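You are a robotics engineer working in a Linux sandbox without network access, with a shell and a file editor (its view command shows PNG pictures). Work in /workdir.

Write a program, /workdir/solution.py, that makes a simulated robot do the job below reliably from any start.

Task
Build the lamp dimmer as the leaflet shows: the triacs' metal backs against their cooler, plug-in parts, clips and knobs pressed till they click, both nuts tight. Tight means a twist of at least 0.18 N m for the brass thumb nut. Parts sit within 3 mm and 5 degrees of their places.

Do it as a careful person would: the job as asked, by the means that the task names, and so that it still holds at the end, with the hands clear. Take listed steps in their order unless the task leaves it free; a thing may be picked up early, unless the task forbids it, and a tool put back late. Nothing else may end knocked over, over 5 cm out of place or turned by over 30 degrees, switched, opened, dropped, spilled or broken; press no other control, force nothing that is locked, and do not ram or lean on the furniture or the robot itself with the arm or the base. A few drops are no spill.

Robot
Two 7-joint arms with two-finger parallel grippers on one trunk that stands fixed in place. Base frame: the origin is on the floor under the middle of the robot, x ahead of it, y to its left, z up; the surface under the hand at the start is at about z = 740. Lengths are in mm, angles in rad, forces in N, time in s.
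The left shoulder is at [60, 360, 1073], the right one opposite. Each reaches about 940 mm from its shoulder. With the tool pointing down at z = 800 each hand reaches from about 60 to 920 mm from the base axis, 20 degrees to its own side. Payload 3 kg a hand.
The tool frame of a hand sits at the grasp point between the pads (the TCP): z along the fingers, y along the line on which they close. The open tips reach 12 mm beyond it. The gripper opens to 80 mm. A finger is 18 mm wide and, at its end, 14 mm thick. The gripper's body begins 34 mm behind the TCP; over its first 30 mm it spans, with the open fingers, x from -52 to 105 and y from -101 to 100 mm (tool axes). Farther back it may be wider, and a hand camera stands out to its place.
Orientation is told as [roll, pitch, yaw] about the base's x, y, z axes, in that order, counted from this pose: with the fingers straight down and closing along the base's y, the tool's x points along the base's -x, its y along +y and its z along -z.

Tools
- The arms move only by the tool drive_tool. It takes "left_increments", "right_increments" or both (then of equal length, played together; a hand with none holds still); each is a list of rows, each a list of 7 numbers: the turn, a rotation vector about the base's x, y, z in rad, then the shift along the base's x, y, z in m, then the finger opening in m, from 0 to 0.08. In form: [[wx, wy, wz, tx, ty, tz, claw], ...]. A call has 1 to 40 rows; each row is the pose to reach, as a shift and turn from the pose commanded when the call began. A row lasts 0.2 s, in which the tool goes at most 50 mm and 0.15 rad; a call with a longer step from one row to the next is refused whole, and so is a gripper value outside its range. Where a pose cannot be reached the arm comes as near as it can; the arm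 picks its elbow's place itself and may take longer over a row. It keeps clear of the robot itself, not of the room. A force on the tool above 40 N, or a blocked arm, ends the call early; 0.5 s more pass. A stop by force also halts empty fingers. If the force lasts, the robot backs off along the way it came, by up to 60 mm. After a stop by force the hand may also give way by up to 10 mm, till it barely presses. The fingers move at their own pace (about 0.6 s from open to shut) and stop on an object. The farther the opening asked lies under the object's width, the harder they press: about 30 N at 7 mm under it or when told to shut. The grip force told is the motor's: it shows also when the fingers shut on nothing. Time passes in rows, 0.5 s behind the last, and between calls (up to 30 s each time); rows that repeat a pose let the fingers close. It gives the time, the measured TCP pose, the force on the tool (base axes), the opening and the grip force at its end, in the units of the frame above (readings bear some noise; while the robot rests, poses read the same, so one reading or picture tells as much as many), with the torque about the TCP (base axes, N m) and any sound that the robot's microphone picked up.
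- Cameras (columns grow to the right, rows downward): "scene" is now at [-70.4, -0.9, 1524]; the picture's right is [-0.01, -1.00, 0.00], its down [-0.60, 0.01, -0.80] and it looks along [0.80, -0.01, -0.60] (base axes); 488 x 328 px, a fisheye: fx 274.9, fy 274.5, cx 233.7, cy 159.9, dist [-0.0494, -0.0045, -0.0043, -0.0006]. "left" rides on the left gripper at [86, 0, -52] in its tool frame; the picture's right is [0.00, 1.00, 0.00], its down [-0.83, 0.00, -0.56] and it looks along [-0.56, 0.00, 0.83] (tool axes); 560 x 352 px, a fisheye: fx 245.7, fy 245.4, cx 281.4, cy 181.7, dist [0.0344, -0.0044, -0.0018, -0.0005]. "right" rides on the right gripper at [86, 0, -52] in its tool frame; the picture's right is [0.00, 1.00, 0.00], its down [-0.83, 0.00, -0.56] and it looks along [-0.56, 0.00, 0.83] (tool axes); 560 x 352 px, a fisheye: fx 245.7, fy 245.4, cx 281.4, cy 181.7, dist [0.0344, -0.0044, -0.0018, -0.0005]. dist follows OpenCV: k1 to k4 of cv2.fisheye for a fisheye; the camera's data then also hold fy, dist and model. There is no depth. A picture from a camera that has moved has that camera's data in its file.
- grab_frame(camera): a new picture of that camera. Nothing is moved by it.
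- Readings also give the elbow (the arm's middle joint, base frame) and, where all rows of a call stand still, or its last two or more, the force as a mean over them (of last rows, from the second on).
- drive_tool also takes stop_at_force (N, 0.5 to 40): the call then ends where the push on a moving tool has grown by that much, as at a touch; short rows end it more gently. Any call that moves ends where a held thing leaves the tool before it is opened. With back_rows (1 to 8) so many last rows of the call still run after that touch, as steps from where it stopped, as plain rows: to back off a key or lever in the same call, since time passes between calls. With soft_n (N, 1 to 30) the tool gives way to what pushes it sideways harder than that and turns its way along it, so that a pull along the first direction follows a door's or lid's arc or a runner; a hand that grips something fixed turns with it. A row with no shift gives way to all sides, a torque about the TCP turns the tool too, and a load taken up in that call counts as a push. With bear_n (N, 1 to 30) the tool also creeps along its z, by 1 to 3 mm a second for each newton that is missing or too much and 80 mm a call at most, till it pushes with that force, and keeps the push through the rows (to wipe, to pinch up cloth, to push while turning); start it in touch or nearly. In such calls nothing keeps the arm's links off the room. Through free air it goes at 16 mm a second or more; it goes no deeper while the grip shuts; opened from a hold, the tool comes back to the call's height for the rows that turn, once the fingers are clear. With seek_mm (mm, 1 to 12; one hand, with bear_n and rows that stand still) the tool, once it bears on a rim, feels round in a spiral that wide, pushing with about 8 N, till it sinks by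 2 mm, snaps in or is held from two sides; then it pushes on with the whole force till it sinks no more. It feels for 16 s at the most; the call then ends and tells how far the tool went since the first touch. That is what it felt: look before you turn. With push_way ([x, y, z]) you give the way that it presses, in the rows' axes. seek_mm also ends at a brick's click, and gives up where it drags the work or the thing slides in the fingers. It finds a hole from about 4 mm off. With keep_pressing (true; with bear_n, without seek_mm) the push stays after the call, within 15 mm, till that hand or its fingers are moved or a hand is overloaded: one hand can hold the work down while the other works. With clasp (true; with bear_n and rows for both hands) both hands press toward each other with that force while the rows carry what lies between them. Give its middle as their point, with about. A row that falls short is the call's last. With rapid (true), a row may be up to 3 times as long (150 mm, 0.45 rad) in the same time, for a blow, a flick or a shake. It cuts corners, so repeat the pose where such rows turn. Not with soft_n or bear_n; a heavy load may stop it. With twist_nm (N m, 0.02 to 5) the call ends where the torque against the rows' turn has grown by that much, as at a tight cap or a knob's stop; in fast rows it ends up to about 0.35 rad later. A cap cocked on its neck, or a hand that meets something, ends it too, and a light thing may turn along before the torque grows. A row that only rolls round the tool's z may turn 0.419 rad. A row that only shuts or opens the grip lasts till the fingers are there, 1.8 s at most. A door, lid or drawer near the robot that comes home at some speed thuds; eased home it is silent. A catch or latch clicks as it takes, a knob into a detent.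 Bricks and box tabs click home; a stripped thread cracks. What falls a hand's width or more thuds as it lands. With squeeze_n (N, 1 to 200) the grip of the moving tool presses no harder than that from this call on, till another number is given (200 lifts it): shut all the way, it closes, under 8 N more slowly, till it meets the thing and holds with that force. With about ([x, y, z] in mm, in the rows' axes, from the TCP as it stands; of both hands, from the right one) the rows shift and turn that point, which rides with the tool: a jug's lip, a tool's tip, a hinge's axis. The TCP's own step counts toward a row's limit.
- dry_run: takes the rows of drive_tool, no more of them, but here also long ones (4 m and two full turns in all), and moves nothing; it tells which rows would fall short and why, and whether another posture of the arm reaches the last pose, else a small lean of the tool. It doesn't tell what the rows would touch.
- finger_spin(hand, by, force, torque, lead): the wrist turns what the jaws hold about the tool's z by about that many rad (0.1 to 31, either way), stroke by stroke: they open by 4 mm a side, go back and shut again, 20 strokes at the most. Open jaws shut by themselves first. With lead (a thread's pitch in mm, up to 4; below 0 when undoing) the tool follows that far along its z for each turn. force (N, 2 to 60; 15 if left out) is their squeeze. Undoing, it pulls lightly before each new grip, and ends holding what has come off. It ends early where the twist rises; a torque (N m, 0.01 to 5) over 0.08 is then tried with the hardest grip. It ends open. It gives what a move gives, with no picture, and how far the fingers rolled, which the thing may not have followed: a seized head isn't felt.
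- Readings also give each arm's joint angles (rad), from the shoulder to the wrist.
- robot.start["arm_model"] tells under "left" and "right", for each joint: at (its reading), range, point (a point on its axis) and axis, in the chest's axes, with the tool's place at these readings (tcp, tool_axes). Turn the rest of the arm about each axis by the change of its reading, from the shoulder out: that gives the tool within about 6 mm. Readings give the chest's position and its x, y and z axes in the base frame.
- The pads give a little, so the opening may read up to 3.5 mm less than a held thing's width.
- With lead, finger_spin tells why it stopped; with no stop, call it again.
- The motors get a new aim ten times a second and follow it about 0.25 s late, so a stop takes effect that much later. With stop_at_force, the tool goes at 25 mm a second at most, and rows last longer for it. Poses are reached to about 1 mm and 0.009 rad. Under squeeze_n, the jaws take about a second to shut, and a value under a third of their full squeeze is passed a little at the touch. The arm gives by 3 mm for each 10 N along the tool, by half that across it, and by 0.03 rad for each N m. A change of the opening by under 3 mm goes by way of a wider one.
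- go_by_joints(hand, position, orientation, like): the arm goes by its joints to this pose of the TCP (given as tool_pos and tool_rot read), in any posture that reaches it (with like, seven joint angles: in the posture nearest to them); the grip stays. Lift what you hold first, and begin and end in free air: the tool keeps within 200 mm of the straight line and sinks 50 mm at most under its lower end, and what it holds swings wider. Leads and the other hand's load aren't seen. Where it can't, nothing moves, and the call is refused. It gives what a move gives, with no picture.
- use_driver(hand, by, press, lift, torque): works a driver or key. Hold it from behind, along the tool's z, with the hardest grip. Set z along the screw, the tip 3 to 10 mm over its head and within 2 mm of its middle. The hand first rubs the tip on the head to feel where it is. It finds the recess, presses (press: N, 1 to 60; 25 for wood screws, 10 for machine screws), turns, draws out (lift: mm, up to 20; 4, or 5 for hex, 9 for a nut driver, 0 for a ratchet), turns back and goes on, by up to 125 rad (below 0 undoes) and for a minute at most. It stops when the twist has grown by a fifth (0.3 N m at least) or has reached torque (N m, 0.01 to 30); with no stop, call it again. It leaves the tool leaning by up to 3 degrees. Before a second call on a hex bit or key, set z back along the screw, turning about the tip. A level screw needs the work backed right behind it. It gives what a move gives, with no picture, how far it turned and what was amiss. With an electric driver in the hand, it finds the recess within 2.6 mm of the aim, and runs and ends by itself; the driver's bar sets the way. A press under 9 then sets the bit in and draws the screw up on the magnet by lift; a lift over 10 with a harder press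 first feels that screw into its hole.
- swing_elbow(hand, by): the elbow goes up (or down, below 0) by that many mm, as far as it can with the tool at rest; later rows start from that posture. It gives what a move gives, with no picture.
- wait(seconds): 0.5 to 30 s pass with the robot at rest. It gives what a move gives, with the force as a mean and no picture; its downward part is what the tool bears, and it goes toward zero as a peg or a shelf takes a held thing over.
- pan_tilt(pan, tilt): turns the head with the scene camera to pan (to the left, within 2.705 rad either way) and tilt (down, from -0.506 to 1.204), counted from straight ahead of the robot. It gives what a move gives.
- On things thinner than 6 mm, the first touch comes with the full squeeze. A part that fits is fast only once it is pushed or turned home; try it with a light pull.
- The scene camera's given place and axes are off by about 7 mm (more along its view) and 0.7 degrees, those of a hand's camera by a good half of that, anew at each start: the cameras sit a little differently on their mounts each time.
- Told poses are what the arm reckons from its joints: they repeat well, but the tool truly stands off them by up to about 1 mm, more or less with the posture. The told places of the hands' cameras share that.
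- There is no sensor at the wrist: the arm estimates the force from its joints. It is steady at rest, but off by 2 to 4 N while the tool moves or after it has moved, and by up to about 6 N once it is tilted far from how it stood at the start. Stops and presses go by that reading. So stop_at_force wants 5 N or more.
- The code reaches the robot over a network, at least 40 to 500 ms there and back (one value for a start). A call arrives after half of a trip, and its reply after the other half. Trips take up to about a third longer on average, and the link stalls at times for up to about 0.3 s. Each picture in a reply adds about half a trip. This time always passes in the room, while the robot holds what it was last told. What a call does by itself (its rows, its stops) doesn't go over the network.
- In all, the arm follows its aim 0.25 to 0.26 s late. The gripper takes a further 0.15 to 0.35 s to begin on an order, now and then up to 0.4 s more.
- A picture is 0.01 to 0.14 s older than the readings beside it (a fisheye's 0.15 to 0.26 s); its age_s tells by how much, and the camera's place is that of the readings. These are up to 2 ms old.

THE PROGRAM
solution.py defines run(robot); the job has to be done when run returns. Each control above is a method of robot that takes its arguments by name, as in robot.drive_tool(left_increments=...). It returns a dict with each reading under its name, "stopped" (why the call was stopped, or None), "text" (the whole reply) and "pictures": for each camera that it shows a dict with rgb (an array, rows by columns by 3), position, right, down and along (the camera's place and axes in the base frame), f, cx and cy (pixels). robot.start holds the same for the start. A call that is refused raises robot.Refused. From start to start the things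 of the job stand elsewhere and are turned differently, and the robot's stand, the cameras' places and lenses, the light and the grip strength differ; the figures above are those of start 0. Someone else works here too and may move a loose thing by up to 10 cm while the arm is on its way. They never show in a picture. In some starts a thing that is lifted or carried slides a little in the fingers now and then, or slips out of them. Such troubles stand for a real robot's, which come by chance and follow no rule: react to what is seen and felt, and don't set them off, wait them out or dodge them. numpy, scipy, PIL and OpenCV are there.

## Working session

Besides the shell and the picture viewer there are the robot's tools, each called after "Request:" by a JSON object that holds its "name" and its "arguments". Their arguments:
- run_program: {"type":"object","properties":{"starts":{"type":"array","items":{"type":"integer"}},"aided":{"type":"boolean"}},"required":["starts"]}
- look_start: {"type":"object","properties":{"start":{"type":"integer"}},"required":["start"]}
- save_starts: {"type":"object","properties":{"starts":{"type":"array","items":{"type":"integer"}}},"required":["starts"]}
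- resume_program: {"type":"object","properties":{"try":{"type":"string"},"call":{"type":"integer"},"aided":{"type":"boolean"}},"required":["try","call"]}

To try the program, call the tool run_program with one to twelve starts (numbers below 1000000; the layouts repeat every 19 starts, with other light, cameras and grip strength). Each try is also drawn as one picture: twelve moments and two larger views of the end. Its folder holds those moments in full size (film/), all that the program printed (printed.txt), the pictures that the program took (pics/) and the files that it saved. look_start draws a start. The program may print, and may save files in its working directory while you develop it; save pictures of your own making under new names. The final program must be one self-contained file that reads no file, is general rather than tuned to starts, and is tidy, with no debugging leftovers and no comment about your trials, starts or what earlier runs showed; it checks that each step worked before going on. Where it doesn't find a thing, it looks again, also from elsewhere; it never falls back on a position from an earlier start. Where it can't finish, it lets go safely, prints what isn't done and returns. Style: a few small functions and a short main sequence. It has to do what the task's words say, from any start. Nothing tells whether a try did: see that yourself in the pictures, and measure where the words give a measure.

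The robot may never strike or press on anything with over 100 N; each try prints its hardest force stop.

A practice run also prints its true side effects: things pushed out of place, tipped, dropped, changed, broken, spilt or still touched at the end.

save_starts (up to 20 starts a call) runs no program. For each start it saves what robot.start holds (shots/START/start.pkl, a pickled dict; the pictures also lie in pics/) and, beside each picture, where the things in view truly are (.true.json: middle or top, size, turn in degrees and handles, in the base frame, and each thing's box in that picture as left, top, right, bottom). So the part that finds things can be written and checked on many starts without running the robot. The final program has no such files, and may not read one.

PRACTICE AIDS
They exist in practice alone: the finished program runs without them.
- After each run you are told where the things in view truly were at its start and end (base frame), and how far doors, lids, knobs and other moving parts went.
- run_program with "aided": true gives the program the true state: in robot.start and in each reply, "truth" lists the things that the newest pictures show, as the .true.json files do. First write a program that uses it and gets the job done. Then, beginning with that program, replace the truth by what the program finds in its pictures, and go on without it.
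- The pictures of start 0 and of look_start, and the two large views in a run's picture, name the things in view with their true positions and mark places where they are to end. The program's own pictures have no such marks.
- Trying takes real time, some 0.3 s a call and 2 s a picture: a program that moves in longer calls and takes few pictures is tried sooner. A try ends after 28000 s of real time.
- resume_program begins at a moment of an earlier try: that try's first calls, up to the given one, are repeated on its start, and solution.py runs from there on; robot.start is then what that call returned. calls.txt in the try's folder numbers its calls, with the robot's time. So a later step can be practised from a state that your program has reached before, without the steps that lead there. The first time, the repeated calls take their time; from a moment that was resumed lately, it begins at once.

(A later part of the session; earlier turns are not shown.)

```bash
cd /workdir && cat dev/hooks.py dev/lib.py dev/build.py dev/ed.py dev/evalplan.py dev/evalspot.py dev/record.py
```

```text
_log = open('log.txt', 'w')
def say(*a):
    print('[%d]' % len(_calls), *a, file=_log, flush=True)
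def _truth(part):
    names = dict(board='dimmer board', cover='dimmer cover', cooler='triac cooler', triac='power triac', clip='spring clip', choke='ring choke', fuse='plug-in fuse', capacitor='mains capacitor', nut='brass thumb nut', knob='dimmer knob')
    r = _calls[-1][2] if _calls and not isinstance(_calls[-1][2], str) else {}
    c = [t for t in r.get('truth') or [] if t['name'] == names[part.kind.name]]
    if not c: return ''
    t = min(c, key=lambda t: norm(part.middle - t['centre']))
    return ' true %s tilt %d/%d' % ((np.array(t['centre']) - part.middle).round(1).tolist(), t['tilt'], round(np.degrees(np.arccos(np.clip(part.T[2, 2], -1, 1)))))
def _hook():
    import sys, os, pickle
    g = globals(); count = [0]
    def overlay(view, things, others, size=240):
        p = things[0]; c = view.project(p.middle); r = float(min(170, p.shape.radius * 1.7 * 245 / norm(view.eye - p.middle)))
        k = size / 2 / r; M = np.array([[k, 0, size / 2 - k * c[0]], [0, k, size / 2 - k * c[1]]])
        im = (255 * np.clip(cv2.warpAffine(view.rgb, M, (size, size), flags=cv2.INTER_CUBIC) * .7, 0, 1) ** .7).astype(np.uint8)
        for t, col in zip(things, [(255, 0, 255), (0, 255, 255), (255, 255, 0)]):
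            for q in outline(view, t, [o for o in list(things) + list(others) if o is not t] + view.hands, 300)[1]:
                cv2.circle(im, tuple(np.round((M @ np.r_[q, 1]) * 16).astype(int)), 7, col, -1, cv2.LINE_AA, 4)
        return im
    def snap(name, part, views, things):
        from PIL import Image
        os.makedirs('ov', exist_ok=True); count[0] += 1
        extra = [t for t in things if t.shape is BOARD and norm(t.middle - part.middle) < 130]
        ims = [overlay(v, [part] + extra, things) for v in views[-3:]]
        txt = '%d %s %s %.1f/%.2f' % (count[0], name, part.kind.name[:5], part.colour_fit, part.edge_fit)
        cv2.putText(ims[0], txt, (3, 14), 0, .45, (255, 255, 0))
        Image.fromarray(np.hstack(ims)).save('ov/%03d_%s_%s.png' % (count[0], name, part.kind.name)); return txt
    cases = open('cases.bin', 'wb')
    shapes = {id(s): k for k, s in enumerate([KIT, TABLE, WALL, LEAFLET, LINK, *HOLDERS])}
    def meta(t):
        return (t.kind.name if isinstance(t, Part) else shapes[id(t.shape)] if id(t.shape) in shapes else float(np.ptp([s.corners[:, 1].mean() for s in t.shape.solids[:8:4]]) - 9.2), t.T.copy())
    def case(what, caller, part, views, things, args, result):
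        pickle.dump(dict(n=count[0], what=what, caller=caller, part=part and meta(part), things=[meta(t) for t in things], args=args, result=result,
                         truth=_calls[-1][2].get('truth'), views=[dict(at=v.at, T=v.T, white=v.arm.white, side=v.arm.side, tool=v.tool, hands=[meta(t) for t in v.hands]) for v in views]), cases); cases.flush()
    look0 = Arm.look
    def look(self, hands):
        v = look0(self, hands); v.at = _calls[-1][1]; return v
    Arm.look = look
    def wrap(name):
        def deco(f):
            old = g[name]
            g[name] = lambda *a, **k: f(old, sys._getframe(1).f_code.co_name, *a, **k)
        return deco
    @wrap('track')
    def _(old, caller, part, views, things, *a, **k):
        r = old(part, views, things, *a, **k)
        say('   %s moved %.1f mm %.1f deg%s' % (snap(caller, r, views, things), norm(r.middle - part.middle), apart(r.T, part.T)[1], _truth(r)))
        case('track', caller, part, views, things, a, r.T); return r
    @wrap('discover')
    def _(old, caller, guess, views, things, prior):
        r = old(guess, views, things, prior)
        if caller != 'spot': say('   %s %s%s' % (snap('study', r[0], views, things), [round(p.score) for p in r], _truth(r[0]))); case('study', caller, guess, views, things, (), r[0].T)
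        return r
    @wrap('plan')
    def _(old, caller, cell, part, places):
        o = old(cell, part, places)
        if not o: say('  NO PLAN'); return o
        a, b = o
        say('  plan %.1f+%.1f %s w%d/%d tilt %.0f %s' % (a.cost, b.cost, a.arm.side, a.width, a.opening, tilt(a.tool), a.G[:3, 3].round()) + (' -> %s w%d' % (b.arm.side, b.width) if b.arm is not a.arm else '') + ' place tilt %.0f %s' % (tilt(b.tool), b.G[:3, 3].round()))
        return o
    @wrap('survey')
    def _(old, caller, cell, *a):
        old(cell, *a); case('survey', caller, None, a[0], cell.fixed + cell.leaflet + cell.built, (), [meta(p) for p in cell.loose]); say('SURVEY', ' '.join('%s(%d,%d)' % (p.kind.name[:4], *apply(inv(cell.kit), p.middle[None])[0, :2]) for p in cell.loose))
    @wrap('build_in')
    def _(old, caller, cell, kind, place):
        say(kind.name.upper(), place[:3, 3]); g['_seat'] = (cell.built[0].T if cell.built else cell.kit @ shift(z=21.6)) @ place
        pickle.dump(dict(call=len(_calls), kit=cell.kit, leaflet=cell.leaflet[0].T, parts=[(p.kind.name, p.T, p.built_in) for p in cell.parts],
                         arms=[(a.mount, a.white, a.q, a.T, a.aim, a.width, a.opening) for a in cell.arms]), open('state_%02d.pkl' % len(cell.built), 'wb'))
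        try: old(cell, kind, place)
        except Trouble as e:
            say('GIVING UP', e); print('GAVE UP', kind.name)
            if kind.name in 'board cover nut knob': raise
            clear_hands(cell)
    @wrap('push')
    def _(old, caller, arm, depth, force):
        z = arm.T[2, 3]; r = old(arm, depth, force)
        say('    push %d N went %.1f of %.1f' % (force, z - arm.T[2, 3], depth), 'off %s' % (arm.held.T - _seat)[:3, 3].round(1) if arm.held else '', 'F', arm.force.round(), 'w', arm.width, 'stop' if arm.reply['stopped'] else '', arm.reply.get('heard', '')); return r
    @wrap('height_in_seat')
    def _(old, caller, part, seat):
        r = old(part, seat)
        if caller == 'put_in': say('  misfit', (part.T - seat)[:3, 3].round(1), apart(part.T @ part.kind.same, seat)[1].min().round(1), r)
        return r
    @wrap('insert')
    def _(old, caller, cell, arm, eyes, seat):
        if len(eyes) < 2: say('  NO WATCHER')
        r = old(cell, arm, eyes, seat)
        if arm.held.shape is COOLER: push(arm, 9, 26)
        return r
    swing0 = Arm.swing
    def swing(self, q, T=None, splits=3):
        n = len(_calls)
        try: return swing0(self, q, T, splits)
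        finally:
            if splits == 3 and len(_calls) > n + 1: say('    refused', self.side, ' '.join('x' if c[1] is None else c[0][0] for c in _calls[n:]), 'dq %.2f' % np.abs(self.q - q).max())
    Arm.swing = swing
    @wrap('grasp')
    def _(old, caller, cell, part, grip, *a):
        try: old(cell, part, grip, *a)
        finally: say('  grasp w %.1f of %d F %s g %.0f' % (grip.arm.width, grip.width, grip.arm.force.round(), grip.arm.squeeze))
    for name in 'drag put_down press_home tighten clear_hands hand_over'.split():
        @wrap(name)
        def _(old, caller, *a, name=name):
            say('  --', name); return old(*a)
    move0 = Arm.move
    def move(self, *a, **k):
        r = move0(self, *a, **k)
        if 'bear_n' in k: say('    bear', k, 'off %s' % (self.held.T - _seat)[:3, 3].round(1) if self.held else '', self.force.round(), r['text'].split('head pan')[1].splitlines()[1:])
        return r
    Arm.move = move
    read0 = Arm.read
    def read(self, reply):
        r = read0(self, reply)
        if _calls and _calls[-1][0] == 'finger_spin': say('    spin', (self.T - _seat)[:3, 3].round(1), 'tilt %.1f' % tilt(self.T), self.width, r[self.side + '_wrist_torque'], r['stopped'], r['text'].split('head pan')[1].splitlines()[1:])
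        elif r.get('heard') and 'snap' not in r['heard']: say('    HEARD', r['heard'])
        return r
    Arm.read = read
    def init(self, *a):
        Exception.__init__(self, *a); say('TROUBLE', *a)
    Trouble.__init__ = init
_hook()
ATTEMPTS = 6
run = recorded(run)
import sys,os,glob,json,pickle,time
os.chdir('/workdir'); sys.path.insert(0,'/workdir/dev')
import util
from util import save,sheet
from PIL import Image
for _f in sorted(glob.glob('/workdir/src/*.py')): exec(compile(open(_f).read(),_f,'exec'),globals())
np.set_printoptions(precision=2,suppress=True,linewidth=170)
def oldviews(d):
    import ba
    P=ba.loadrun(d); cal=pickle.load(open(d+'/cal.pkl','rb')) if os.path.exists(d+'/cal.pkl') else None
    V=[]
    for p in P:
        q=ba.fix(p,cal[p['cam']]) if cal else p
        v=View(p,pose(q['position'],util.camR(q)),[Thing(hand(round(p["w"]*2)/2),pose(p["tp"],p["tR"]))],(150,150,140)); v.name=p['name']; v.cam=p['cam']; v.tool=pose(p['tp'],p['tR']); v.w=p['w']
        v.told=pose(p['position'],util.camR(p))
        V.append(v)
    return V
def draw(view,things,others=(),s=3,crop=None,gamma=.7,res=False):
    im=(255*np.clip(view.rgb*.6,0,1)**gamma).astype(np.uint8)
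    im=cv2.resize(im,None,fx=s,fy=s,interpolation=cv2.INTER_CUBIC)
    for t in things:
        pt,px,n,c=outline(view,t,[o for o in list(things)+list(others) if o is not t]+view.hands,3000)
        for p in px: cv2.circle(im,tuple(np.round(((p+.5)*s-.5)*16).astype(int)),10,(255,0,255),-1,cv2.LINE_AA,4)
    if crop is not None:
        if isinstance(crop,(int,float)):
            c=view.project(things[0].middle); crop=(c[0]-crop,c[1]-crop,c[0]+crop,c[1]+crop)
        x0,y0,x1,y1=[int(a*s) for a in crop]; im=np.pad(im,((900,900),(900,900),(0,0)))[y0+900:y1+900,x0+900:x1+900]
    return im
def show(T): 
    return '%s rpy %s'%(T[:3,3].round(2),Rotation.from_matrix(T[:3,:3]).as_euler('xyz',degrees=True).round(2))
def fit_dims(build,p,frames,views,others,reaches=(5,4,3,3,2,2,2),spread=2.,spacing=1.5,extra=None):
    """build(**p) -> solids; frames: one pose per view (or one for all); fits all entries of p"""
    p=dict(p); keys=list(p)
    if isinstance(frames,np.ndarray) and frames.ndim==2: frames=[frames]*len(views)
    for r in reaches:
        S=build(**p); sh=[Shape([s],spacing) for s in S]; idx=[i for i,s in enumerate(S) if not s.faint]
        D=[]
        for k in keys:
            S2=build(**{**p,k:p[k]+.05}); d=[]
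            for a,b in zip(S,S2):
                A=np.eye(4); A[:3]=np.linalg.lstsq(np.c_[a.corners,np.ones(len(a.corners))],b.corners,rcond=None)[0].T; d.append((A-np.eye(4))/.05)
            D.append(d)
        D=np.array(D); whole=Shape(S)
        def sights(step):
            A=np.eye(4)+np.tensordot(step,D,1)
            return [(v,v.T,Thing(sh[i],F@A[i]),[Thing(whole,F)]+others+v.hands) for v,F in zip(views,frames) for i in idx]
        st,e=adjust(sights,np.ones(len(keys))*spread,(r,))
        for k,s in zip(keys,st): p[k]+=s
    print({k:round(float(v),2) for k,v in p.items()},'ev %.2f n %d'%(e.mean(),len(e)))
    return p
class _A: pass
def unpack(d):
    v=View(dict(rgb=d['rgb'],f=d['focal'][0],fy=d['focal'][1],cx=d['centre'][0],cy=d['centre'][1],dist=d['bend'][:-1][::-1]),d['T'],[Thing(LINK if isinstance(w,str) else hand(round(w*2)/2),T) for w,T in d['hands']],d['white'])
    v.tool=d['tool']; v.side=d['side']; return v
def collected(d):
    D=pickle.load(open(d+'/views.pkl','rb')); D['survey']=[unpack(v) for v in D['survey']]; D['close']=[(t,[unpack(v) for v in s]) for t,s in D['close']]
    D['fixed']=[Thing(s,D['kit']) for s in (KIT,TABLE,WALL,*HOLDERS)]; return D
NAMES={'dimmer board':'board','dimmer cover':'cover','triac cooler':'cooler','power triac':'triac','spring clip':'clip','ring choke':'choke','plug-in fuse':'fuse','mains capacitor':'capacitor','brass thumb nut':'nut','dimmer knob':'knob'}
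RUNS=['runs/009_start2']+['runs/010_start%d'%s for s in (0,3,7,9,12,16,20,32)]
def tilt_yaw(T): return np.degrees(np.arccos(np.clip(T[2,2],-1,1))),np.degrees(np.arctan2(T[1,0],T[0,0]))

def stream(f):
    f=open(f,'rb')
    while True:
        try: yield pickle.load(f)
        except (EOFError,pickle.UnpicklingError): return
def unmeta(m):
    k,T=m
    return Part(KINDS[k],T) if isinstance(k,str) else Thing([KIT,TABLE,WALL,LEAFLET,LINK,*HOLDERS][k],T) if isinstance(k,int) else Thing(hand(round(k*2)/2),T)
def cases(d,want=lambda c:True):
    rec=open(d+'/record.bin','rb')
    for c in stream(d+'/cases.bin'):
        c['kind']=c['part'] and c['part'][0]
        if not want(c): continue
        V=[]
        for m in c['views']:
            rec.seek(m['at']); v=View(pickle.load(rec)[2]['pictures'][m['side']],m['T'],[unmeta(h) for h in m['hands']],m['white']); v.tool=m['tool']; v.side=m['side']; V.append(v)
        c['views']=V; c['things']=[unmeta(t) for t in c['things']]; c['part']=c['part'] and unmeta(c['part']); c['kit']=c['things'][0].T
        yield c
def terr(p,truth):
    c=[t for t in truth or [] if NAMES.get(t['name'])==p.kind.name]
    if not c: return np.full(3,np.nan),np.nan
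    t=min(c,key=lambda t:norm(p.middle-t['centre'])); return np.array(t['centre'])-p.middle,tilt_yaw(p.T)[0]-t['tilt']
class FakeRobot:
    class Refused(Exception): pass
    def __init__(s,start): s.start=start
def light(d):
    """the record without pictures"""
    f=d+'/light.pkl'
    if not os.path.exists(f):
        L=stream(d+'/record.bin'); start=next(L); out=[]
        for name,kw,r in L:
            if not isinstance(r,str): r.pop('pictures',None)
            out.append((name,kw,r))
        pickle.dump((start,out),open(f,'wb'))
    return pickle.load(open(f,'rb'))
def load_state(start,f):
    S=pickle.load(open(f,'rb')); cell=Cell(FakeRobot(start)); cell.set_kit(S['kit']); cell.leaflet=[Thing(LEAFLET,S['leaflet'])]
    for name,T,b in S['parts']:
        p=Part(KINDS[name],T); p.built_in=b; cell.parts.append(p)
    for a,(m,w,q,T,aim,width,op) in zip(cell.arms,S['arms']): a.mount,a.white,a.q,a.T,a.aim,a.width,a.opening=m,w,q,T,aim,width,op
    cell.call=S['call']; return cell
import sys,glob,os
os.chdir('/workdir')
s=''.join(open(f).read() for f in sorted(glob.glob('src/*.py')))
if len(sys.argv)>1: s+=open('dev/record.py').read()+''.join(open('dev/'+f+'.py').read() for f in sys.argv[1:])
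open('solution.py','w').write(s); compile(s,'solution.py','exec'); print(len(s.splitlines()),'lines')
import os; os.chdir('/workdir')
def sub(f,a,b):
    f='src/'+f+'.py' if '/' not in f else f
    s=open(f).read(); assert s.count(a)==1,(f,a,s.count(a)); open(f,'w').write(s.replace(a,b))
def between(f,a,b,new):
    f='src/'+f+'.py' if '/' not in f else f
    s=open(f).read(); i=s.index(a); j=s.index(b,i) if b else len(s); open(f,'w').write(s[:i]+new+s[j:])
exec(open('/workdir/dev/lib.py').read())
class R: pass
for r in RUNS[int(sys.argv[1]):int(sys.argv[2])]:
    D=collected(r); rob=R(); rob.start=pickle.load(open(r+'/record.pkl','rb'))[0]; cell=Cell(rob); cell.set_kit(D['kit']); cell.ground=Ground(cell.kit)
    cell.leaflet=[Thing(LEAFLET,find_leaflet(D['survey'],cell.kit))]
    cell.parts=[Part(KINDS[n],T) for n,T in pickle.load(open(r+'/parts.pkl','rb'))]
    print(r,len(cell.parts),D['kit'][:2,3].round())
    for n in KINDS:
        for p,s in zip([p for p in cell.parts if p.kind.name==n],KINDS[n].seats):
            seat=cell.kit@shift(z=21.6)@s; t=time.time()
            if not sys.argv[3:] or n in sys.argv[3:]:
                pl=seat_options(cell,p,seat); t1=time.time()-t; o=plan(cell,p,pl); txt='FAIL %d %d'%(len(pl),len(pick_options(cell,p))) if not o else ''
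                if o:
                    a,b=o; txt='%.1f+%.1f %s w%d tilt %.0f %s'%(a.cost,b.cost,a.arm.side[0],a.width,tilt(a.tool),a.G[:3,3].round())+(' -> %s w%d gap %.1f h %.0f'%(b.arm.side[0],b.width,between_hands([o])[0],meeting(cell,p,a,b)[0][2,3]-748) if b.arm is not a.arm else '')+' place tilt %.0f %s'%(tilt(b.tool),b.G[:3,3].round())
                print('  %-9s tilt %3.0f %s %.1f/%.1fs'%(n,tilt_yaw(p.T)[0],txt,t1,time.time()-t),flush=True)
            p.T=seat
exec(open('/workdir/dev/lib.py').read())
L=pickle.load(open('labels.pkl','rb')); ims=[]
for r in RUNS[:int(sys.argv[1]) if sys.argv[1:] else 99]:
    D=collected(r); G=Ground(D['kit']); V=D['survey']; t0=time.time()
    lf=find_leaflet(V,D['kit']); things=D['fixed']+[Thing(LEAFLET,lf)]; found=[]
    for names in (('board','cover','cooler'),('triac','clip','choke','fuse','capacitor','nut','knob')):
        found+=spot([KINDS[n] for n in names for _ in range(KINDS[n].count)],V,things+found,G)
    o=[]
    for p in found:
        d,t=min(((norm(p.middle-t['centre']),t) for t in D['truth'] if NAMES.get(t['name'])==p.kind.name),key=lambda x:x[0])
        bad=d>4 or abs(tilt_yaw(p.T)[0]-t['tilt'])>12
        o.append('%s %.1f/%.2f%s'%(p.kind.name[:3],p.colour_fit,p.edge_fit,' !!%.0fmm %.0fdeg %s'%(d,tilt_yaw(p.T)[0]-t['tilt'],apply(inv(D['kit']),p.middle[None])[0].round()) if bad else ''))
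        if bad:
            for v in best_views(V,p.mark,things,2): ims.append(cv2.resize(draw(v,[p],s=4,crop=float(min(170,p.shape.radius*2*245/norm(v.eye-p.middle)))),(200,200),interpolation=cv2.INTER_AREA))
    print(r[5:],len(found),'%.0fs'%(time.time()-t0),', '.join(o if len(sys.argv)>2 else [x for x in o if '!!' in x]),flush=True)
if ims: save('/tmp/s.png',sheet(ims[:48],8))


_calls = []
class Recorder:
    """development only: keeps every call and reply"""
    def __init__(self, robot):
        import pickle
        self.r, self.start, self.Refused, self.log = robot, robot.start, robot.Refused, _calls
        self.f = open('record.bin', 'wb'); pickle.dump(dict(self.start), self.f)
    def __getattr__(self, name):
        import pickle
        def call(**kw):
            try:
                reply = getattr(self.r, name)(**kw)
            except self.Refused as e:
                self.log.append((name, None, str(e))); pickle.dump((name, kw, str(e)), self.f); raise
            self.log.append((name, self.f.tell(), {k: v for k, v in reply.items() if k in ('truth', 'time')}))
            pickle.dump((name, kw, dict(reply)), self.f); self.f.flush()
            return reply
        return call
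def show(T):
    return '%s %s' % (T[:3, 3].round(1).tolist(), Rotation.from_matrix(T[:3, :3]).as_euler('xyz', degrees=True).round(1).tolist())
def recorded(main):
    def run(robot):
        import time, traceback, resource
        r = Recorder(robot); t = time.process_time()
        try: main(r)
        except Exception: traceback.print_exc(file=__import__('sys').stdout)
        finally: print('cpu %.0f s, %d MB' % (time.process_time() - t, resource.getrusage(0).ru_maxrss / 1000))
    return run
```

```bash
cd /workdir && export OMP_NUM_THREADS=1 OPENBLAS_NUM_THREADS=1 && sed -i 's/range(KINDS\[n\].count)/KINDS[n].seats/' dev/evalspot.py && (timeout 500 python3 dev/evalplan.py 0 4 > /tmp/ep.txt 2>&1 &) ; timeout 500 python3 dev/evalspot.py > /tmp/es.txt 2>&1; cat /tmp/es.txt; cat /tmp/ep.txt
```

```text
009_start2 14 31s tri 2.4/0.26 !!217mm 78deg [307.  76.   7.]
010_start0 16 23s 
010_start3 16 26s 
010_start7 15 27s 
010_start9 16 26s nut 3.2/0.62 !!2mm 15deg [ 415. -155.   -1.]
010_start12 16 26s 
010_start16 16 25s 
010_start20 16 26s tri 2.2/0.30 !!189mm 118deg [309.  43.  11.]
010_start32 16 29s tri 1.5/0.31 !!201mm 85deg [291.  66.   6.]
runs/009_start2 16 [655. -35.]
  board     tilt  17 2.5+2.6 r w10 tilt 20 [ -2. -11.  15.] place tilt 10 [ -2. -11.  15.] 3.8/5.0s
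  triac     tilt   4 1.5+1.6 l w5 tilt 10 [ 1.  0. 18.] place tilt 10 [ 1.  0. 18.] 1.5/3.5s
  triac     tilt   1 1.6+1.7 r w5 tilt 9 [-1.  0. 18.] place tilt 10 [-1.  0. 18.] 1.1/3.1s
  cooler    tilt  65 4.4+3.8 r w13 tilt 45 [40.  6. 33.] place tilt 20 [40.  6. 33.] 6.1/9.1s
  clip      tilt   1 3.5+3.9 l w5 tilt 29 [-6.  0. 31.] place tilt 30 [-6.  0. 31.] 1.2/2.4s
  clip      tilt   0 2.5+2.7 r w5 tilt 0 [ 0. -0. 30.] place tilt 0 [ 0. -0. 30.] 1.0/2.8s
  choke     tilt  95 FAIL 286 0 2.1/2.3s
  choke     tilt  95 6.9+4.9 l w28 tilt 25 [-10.   0.   0.] -> r w25 gap 5.1 h 131 place tilt 10 [ 2. -0. 28.] 1.4/3.7s
  fuse      tilt  93 3.3+2.7 l w24 tilt 17 [-0. 10.  1.] -> r w10 gap 5.9 h 135 place tilt 0 [-0.  0. 26.] 1.6/2.8s
  capacitor tilt  59 4.1+5.6 r w26 tilt 42 [  0. -12.   3.] -> l w26 gap 2.8 h 135 place tilt 20 [-0.  6. 26.] 1.8/4.4s
  capacitor tilt 180 2.4+2.2 l w26 tilt 0 [ 0.  0. -3.] -> r w10 gap 5.8 h 139 place tilt 10 [-3.  0. 25.] 1.1/4.3s
  cover     tilt   0 1.5+1.5 l w12 tilt 10 [ 0.  5. 90.] place tilt 10 [ 0.  5. 90.] 3.3/6.2s
  nut       tilt   0 2.5+2.7 r w26 tilt 0 [-0.  0. 18.] place tilt 0 [-0.  0. 18.] 0.4/3.1s
  nut       tilt   1 2.6+2.6 l w26 tilt 1 [-0. -0. 18.] place tilt 0 [-0. -0. 18.] 0.3/3.4s
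  knob      tilt   1 2.2+2.0 l w23 tilt 1 [ 0. -0. 17.] place tilt 0 [ 0. -0. 17.] 3.6/7.3s
  knob      tilt   0 2.9+2.0 l w23 tilt 0 [ 0.  0. 17.] place tilt 0 [ 0.  0. 17.] 3.9/5.4s
runs/010_start0 16 [705.  15.]
  board     tilt   0 2.3+2.4 r w10 tilt 10 [ 14. -11.  15.] place tilt 10 [ 14. -11.  15.] 1.0/2.6s
  triac     tilt   0 1.5+1.8 r w5 tilt 10 [ 1.  0. 18.] place tilt 10 [ 1.  0. 18.] 1.4/3.6s
  triac     tilt   0 1.6+1.7 l w5 tilt 10 [-1.  0. 18.] place tilt 10 [-1.  0. 18.] 1.4/3.3s
  cooler    tilt  90 3.7+2.4 r w13 tilt 30 [40. 12. 17.] -> l w24 gap 5.3 h 133 place tilt 0 [-0.  0. 38.] 3.5/7.5s
  clip      tilt   1 2.3+2.6 r w5 tilt 1 [-0.  0. 30.] place tilt 0 [-0.  0. 30.] 1.1/1.9s
  clip      tilt   1 2.6+2.5 r w5 tilt 1 [ 0. -0. 30.] place tilt 0 [ 0. -0. 30.] 1.2/2.3s
  choke     tilt  96 FAIL 182 2 1.3/1.7s
  choke     tilt  95 FAIL 202 1 1.3/2.4s
  fuse      tilt  90 2.2+4.4 l w18 tilt 0 [ -0. -13.   9.] -> r w24 gap 4.9 h 135 place tilt 30 [ 0.  6. 12.] 1.5/2.8s
  capacitor tilt  91 4.7+5.0 l w26 tilt 19 [  0. -11.  -3.] -> r w26 gap 6.0 h 135 place tilt 10 [-0. -1. 27.] 1.4/5.3s
  capacitor tilt  91 8.9+5.0 l w19 tilt 51 [-10. -14.   9.] -> r w10 gap 4.0 h 136 place tilt 20 [16. -0. 17.] 1.1/2.1s
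  cover     tilt   1 1.6+1.4 l w12 tilt 1 [-0.  5. 89.] place tilt 0 [-0.  5. 89.] 3.5/7.0s
  nut       tilt   1 2.5+2.8 r w26 tilt 1 [ 0. -0. 18.] place tilt 0 [ 0. -0. 18.] 0.4/3.4s
  nut       tilt  10 3.6+2.9 r w26 tilt 10 [-0. -0. 20.] place tilt 0 [-0. -0. 20.] 0.4/2.8s
  knob      tilt   1 2.5+2.0 l w23 tilt 1 [-0.  0. 17.] place tilt 0 [-0.  0. 17.] 4.0/7.1s
  knob      tilt   0 2.1+2.0 l w23 tilt 0 [-0.  0. 17.] place tilt 0 [-0.  0. 17.] 4.1/5.9s
runs/010_start3 16 [555.  65.]
  board     tilt   0 2.9+2.4 r w9 tilt 10 [21. 26. 15.] place tilt 10 [21. 26. 15.] 1.1/2.9s
  triac     tilt 146 FAIL 477 0 1.3/1.5s
  triac     tilt   1 1.6+1.8 r w5 tilt 10 [-1.  0. 18.] place tilt 10 [-1.  0. 18.] 1.3/3.5s
  cooler    tilt   0 1.5+1.8 r w24 tilt 0 [-0.  0. 27.] place tilt 0 [-0.  0. 27.] 2.6/7.3s
  clip      tilt   0 3.0+2.5 r w5 tilt 0 [ 0. -0. 30.] place tilt 0 [ 0. -0. 30.] 1.1/2.9s
  clip      tilt   1 2.5+2.6 l w5 tilt 1 [-0.  0. 30.] place tilt 0 [-0.  0. 30.] 1.1/2.4s
  choke     tilt  95 7.0+4.9 r w28 tilt 5 [10.  0.  2.] -> l w25 gap 5.9 h 130 place tilt 10 [ 2.  0. 29.] 1.3/3.3s
  choke     tilt  91 5.1+4.8 r w28 tilt 19 [ 9.  0. -2.] -> l w25 gap 6.0 h 133 place tilt 10 [-2.  0. 28.] 1.2/3.8s
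  fuse      tilt  90 2.4+5.1 r w18 tilt 0 [ -0. -13.   9.] -> l w24 gap 4.9 h 136 place tilt 40 [-0.  7. 11.] 1.4/3.2s
  capacitor tilt  91 3.3+2.3 r w26 tilt 19 [-0. 10.  1.] -> l w10 gap 4.6 h 136 place tilt 20 [-1.  0. 24.] 1.4/4.2s
  capacitor tilt 109 3.6+3.1 l w26 tilt 1 [-0.  7.  7.] -> r w10 gap 4.6 h 136 place tilt 20 [ 2. -0. 26.] 1.2/2.6s
  cover     tilt   1 1.7+1.4 l w12 tilt 10 [ 1.  5. 94.] place tilt 10 [ 1.  5. 94.] 2.9/6.2s
  nut       tilt  10 3.6+2.9 r w26 tilt 10 [ 0.  0. 20.] place tilt 0 [ 0.  0. 20.] 0.4/3.2s
  nut       tilt   9 3.5+2.7 l w26 tilt 9 [-0. -0. 18.] place tilt 0 [-0. -0. 18.] 0.4/3.1s
  knob      tilt   2 2.2+2.0 l w23 tilt 2 [-0. -0. 17.] place tilt 0 [-0. -0. 17.] 3.6/7.6s
  knob      tilt   0 2.4+2.2 l w23 tilt 10 [ 0. -1. 17.] place tilt 10 [ 0. -1. 17.] 3.5/5.2s
runs/010_start7 16 [705.  65.]
  board     tilt   8 FAIL 387 68 0.9/3.9s
  triac     tilt   0 1.8+1.8 r w5 tilt 10 [ 1.  0. 18.] place tilt 10 [ 1.  0. 18.] 1.2/3.3s
  triac     tilt   0 1.5+1.9 l w5 tilt 10 [-1.  0. 18.] place tilt 10 [-1.  0. 18.] 1.2/3.4s
  cooler    tilt  90 2.8+3.3 r w20 tilt 30 [-0.  7. 15.] -> l w24 gap 5.8 h 129 place tilt 0 [-0.  0. 39.] 2.7/6.5s
  clip      tilt   1 2.6+2.7 l w5 tilt 1 [ 0. -0. 30.] place tilt 0 [ 0. -0. 30.] 1.1/2.7s
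  clip      tilt   1 2.5+2.6 l w5 tilt 1 [ 0. -0. 30.] place tilt 0 [ 0. -0. 30.] 1.2/2.6s
  choke     tilt  95 FAIL 180 223 1.3/3.2s
  choke     tilt  98 4.7+4.9 l w28 tilt 8 [-10.   0.   2.] -> r w25 gap 6.0 h 131 place tilt 10 [ 2. -0. 28.] 1.4/2.6s
  fuse      tilt  82 2.6+5.0 l w18 tilt 10 [ 0. 12.  9.] -> r w24 gap 6.0 h 135 place tilt 30 [  0. -11.  13.] 1.3/3.0s
  capacitor tilt  79 2.8+5.1 r w19 tilt 24 [ 0. 13.  9.] -> l w26 gap 4.2 h 137 place tilt 10 [ 0. -3. 26.] 1.3/4.9s
  capacitor tilt  91 FAIL 362 74 1.5/2.9s
  cover     tilt   1 1.6+1.5 l w12 tilt 10 [ 0.  5. 90.] place tilt 10 [ 0.  5. 90.] 3.2/6.7s
```

```bash
cd /workdir && cat /tmp/ep.txt | tail -8; head -60 runs/013_start7/log.txt | cut -c1-200
```

```text
  fuse      tilt  82 2.6+5.0 l w18 tilt 10 [ 0. 12.  9.] -> r w24 gap 6.0 h 135 place tilt 30 [  0. -11.  13.] 1.3/3.0s
  capacitor tilt  79 2.8+5.1 r w19 tilt 24 [ 0. 13.  9.] -> l w26 gap 4.2 h 137 place tilt 10 [ 0. -3. 26.] 1.3/4.9s
  capacitor tilt  91 FAIL 362 74 1.5/2.9s
  cover     tilt   1 1.6+1.5 l w12 tilt 10 [ 0.  5. 90.] place tilt 10 [ 0.  5. 90.] 3.2/6.7s
  nut       tilt   1 2.5+2.5 l w26 tilt 1 [ 0.  0. 18.] place tilt 0 [ 0.  0. 18.] 0.4/4.3s
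  nut       tilt   0 2.5+2.7 r w26 tilt 0 [-0. -0. 18.] place tilt 0 [-0. -0. 18.] 0.3/2.7s
  knob      tilt   0 2.1+2.0 l w23 tilt 0 [-0.  0. 17.] place tilt 0 [-0.  0. 17.] 3.6/5.7s
  knob      tilt   0 2.5+2.1 l w23 tilt 10 [-0.  1. 17.] place tilt 10 [-0.  1. 17.] 3.6/5.0s
[32] SURVEY cool(264,-26) cove(-266,115) chok(-40,-175) chok(-371,-4) nut(337,-183) capa(-188,-156) capa(-153,119) nut(445,-45) fuse(-363,-156) knob(-175,-56) knob(-150,44) clip(152,-87) tria(160,-114
[32] BOARD [0. 0. 0.]
[64] SURVEY cool(264,-26) cove(-264,113) nut(337,-184) chok(-371,-4) chok(-40,-175) capa(-188,-156) nut(445,-46) capa(-154,110) fuse(-363,-156) knob(-174,-56) knob(-151,43) clip(151,-87) clip(204,-54)
[96] SURVEY cool(264,-26) cove(-263,113) chok(-40,-175) nut(338,-183) chok(-371,-4) capa(-188,-156) capa(-154,118) nut(445,-46) knob(-175,-56) knob(-150,43) fuse(-363,-156) clip(204,-54) clip(151,-87)
[128] SURVEY boar(310,158) cool(264,-25) cove(-263,113) chok(-371,-3) capa(-153,119) nut(337,-184) capa(-187,-156) nut(445,-45) chok(-39,-175) fuse(-363,-156) knob(-174,-56) knob(-150,44) clip(151,-87
[133]    1 study board 2.4/0.62 [53440] true [0.1, -0.9, 0.5] tilt 8/8
[133]   plan 2.4+2.6 right w10/19 tilt 2 [ -2. -11.  17.] place tilt 10 [ -2. -11.  17.]
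[136]    2 grasp board 2.0/0.63 moved 0.5 mm 0.2 deg true [0.5, -1.0, 0.6] tilt 8/8
[138]    3 grasp board 1.7/0.61 moved 0.4 mm 0.2 deg true [0.5, -0.7, 0.9] tilt 8/8
[143]   grasp w 9.9 of 10 F [ 1. -2.  1.] g 29
[146]    4 in_hand board 1.2/0.62 moved 0.4 mm 0.3 deg true [0.9, -0.9, 0.3] tilt 0/0
[151]    5 in_hand board 1.5/0.61 moved 1.0 mm 0.3 deg true [-0.6, 0.0, 0.7] tilt 0/0
[156]    6 in_hand board 1.5/0.58 moved 1.0 mm 0.1 deg true [0.7, -0.6, 0.8] tilt 0/0
[160]     push 7 N went 72.7 of 75.1 off [-0.2  0.3  0.4] F [0. 0. 3.] w 9.9  
[164]    7 seat_part board 2.2/0.63 moved 0.6 mm 0.1 deg true [0.2, 0.3, -0.1] tilt 0/0
[164]   misfit [0.5 0.5 0.1]
[164] TRIAC [-22.  26.  14.]
[170]    8 study triac -3.9/0.04 [-529, -616, -767] true [-219.9, 146.8, 6.6] tilt 0/59
[173]    9 study triac -4.2/0.06 [-538, -559] true [-220.3, 155.8, 10.9] tilt 0/73
[177]    10 study triac -2.1/0.29 [-361, -379, -387] true [-256.6, 153.8, 11.1] tilt 0/76
[179]    11 study triac -4.1/0.15 [-530, -552, -595] true [-249.6, 159.0, 6.3] tilt 0/49
[212] SURVEY cool(264,-25) cove(-264,113) nut(337,-184) chok(-371,-4) capa(-188,-156) capa(-154,111) nut(445,-45) chok(-40,-175) fuse(-363,-155) knob(-174,-56) knob(-151,43) clip(151,-87) clip(204,-54
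[217]    12 study triac 1.0/0.52 [227, 162, 104] true [-0.5, -1.1, -0.3] tilt 0/1
[219]    13 study triac 1.8/0.62 [428, 311] true [-0.2, -1.0, -0.4] tilt 0/1
[222]    14 study triac 2.2/0.62 [545, 326] true [-0.2, -0.8, -0.3] tilt 0/1
[222]   plan 1.6+1.9 right w5/14 tilt 10 [ 1.  0. 18.] place tilt 10 [ 1.  0. 18.]
[225]    15 grasp triac 2.9/0.76 moved 0.6 mm 2.0 deg true [-0.0, -1.1, 0.2] tilt 0/1
[227]    16 grasp triac 4.1/0.82 moved 1.6 mm 1.3 deg true [-0.1, -2.1, 0.7] tilt 0/1
[232]   grasp w 4.1 of 5 F [ 0. -0.  1.] g 30
[236]    17 in_hand triac 2.2/0.66 moved 0.6 mm 0.4 deg true [-0.0, -0.4, 0.9] tilt 0/0
[241]    18 in_hand triac 1.7/0.58 moved 0.6 mm 1.4 deg true [0.4, 0.5, 0.2] tilt 0/0
[246]    19 in_hand triac 1.8/0.60 moved 0.2 mm 0.5 deg true [0.3, 0.1, -0.0] tilt 1/1
[250]     push 7 N went 13.3 of 19.0 off [0.1 0.1 3.7] F [-1.  2. -2.] w 4.1 stop 
[251]     push 15 N went 3.3 of 7.7 off [0.9 0.4 0.4] F [-2.  1.  5.] w 4.1  snap
[255]    20 seat_part triac 3.1/0.69 moved 1.2 mm 2.7 deg true [0.5, 0.0, 0.7] tilt 0/1
[255]   misfit [0.4 0.5 0.8]
[255] TRIAC [22. 26. 14.]
[261]    21 study triac 2.6/0.61 [561, 260] true [-0.8, -1.2, -0.1] tilt 0/1
[261]   plan 1.8+1.9 left w5/14 tilt 10 [-1.  0. 18.] place tilt 10 [-1.  0. 18.]
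[265]    22 grasp triac 4.4/0.82 moved 0.9 mm 0.9 deg true [-0.2, -0.7, -0.4] tilt 0/1
[267]    23 grasp triac 4.1/0.83 moved 0.5 mm 0.4 deg true [-0.2, -0.2, -0.3] tilt 0/0
[272]   grasp w 4.1 of 5 F [ 1. -0.  2.] g 28
[276]    24 in_hand triac 2.9/0.65 moved 0.3 mm 4.3 deg true [0.1, -0.7, 0.1] tilt 1/4
[281]    25 in_hand triac 1.5/0.55 moved 1.0 mm 0.5 deg true [0.4, -0.9, 0.2] tilt 4/0
[286]    26 in_hand triac 1.4/0.56 moved 0.5 mm 0.6 deg true [-0.0, -0.7, 0.6] tilt 4/1
[290]     push 7 N went 4.6 of 18.4 off [ 0.4  0.  11.8] F [0. 1. 2.] w 4.1 stop 
[291]     push 15 N went 1.8 of 15.8 off [ 0.6  0.7 10. ] F [0. 3. 3.] w 4.1 stop 
[292]     bear {'bear_n': 12, 'seek_mm': 3, 'push_way': [0, 0, -1], 'rest': 4} off [0.3 1.2 0.8] [-0.  0.  3.] ['heard: snap', 'stopped in row 5 (left hand): it sank and bears again, or is held from t
[296]    27 seat_part triac 3.0/0.62 moved 0.3 mm 0.3 deg true [1.0, -0.8, 0.4] tilt 2/0
[296]   misfit [1.1 0.8 0.4]
[296] COOLER [ 0.  41.3  0. ]
[301]    28 study coole 3.2/0.51 [7172] true [-0.0, 0.2, -0.3] tilt 90/90
[301]   plan 3.6+2.5 right w20/29 tilt 30 [-0.  5. 12.] -> left w24 place tilt 0 [-0.  0. 38.]
[305]    29 grasp coole 3.0/0.58 moved 1.5 mm 0.5 deg true [-1.4, -0.4, 0.1] tilt 90/91
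[307]    30 grasp coole 2.0/0.61 moved 0.6 mm 0.2 deg true [-0.5, -0.0, -0.0] tilt 90/90
[312]   grasp w 19.7 of 20 F [ 1. -2.  2.] g 28
[313]   -- hand_over
[318]    31 in_hand coole 1.3/0.53 moved 0.3 mm 1.2 deg true [0.5, -0.4, -0.2] tilt 83/85
[320]    32 grasp coole 1.8/0.68 moved 0.9 mm 0.5 deg true [-0.1, -0.8, -0.0] tilt 83/84
[322]    33 grasp coole 1.7/0.60 moved 0.3 mm 0.4 deg true [-0.3, 0.2, -0.2] tilt 83/84
```

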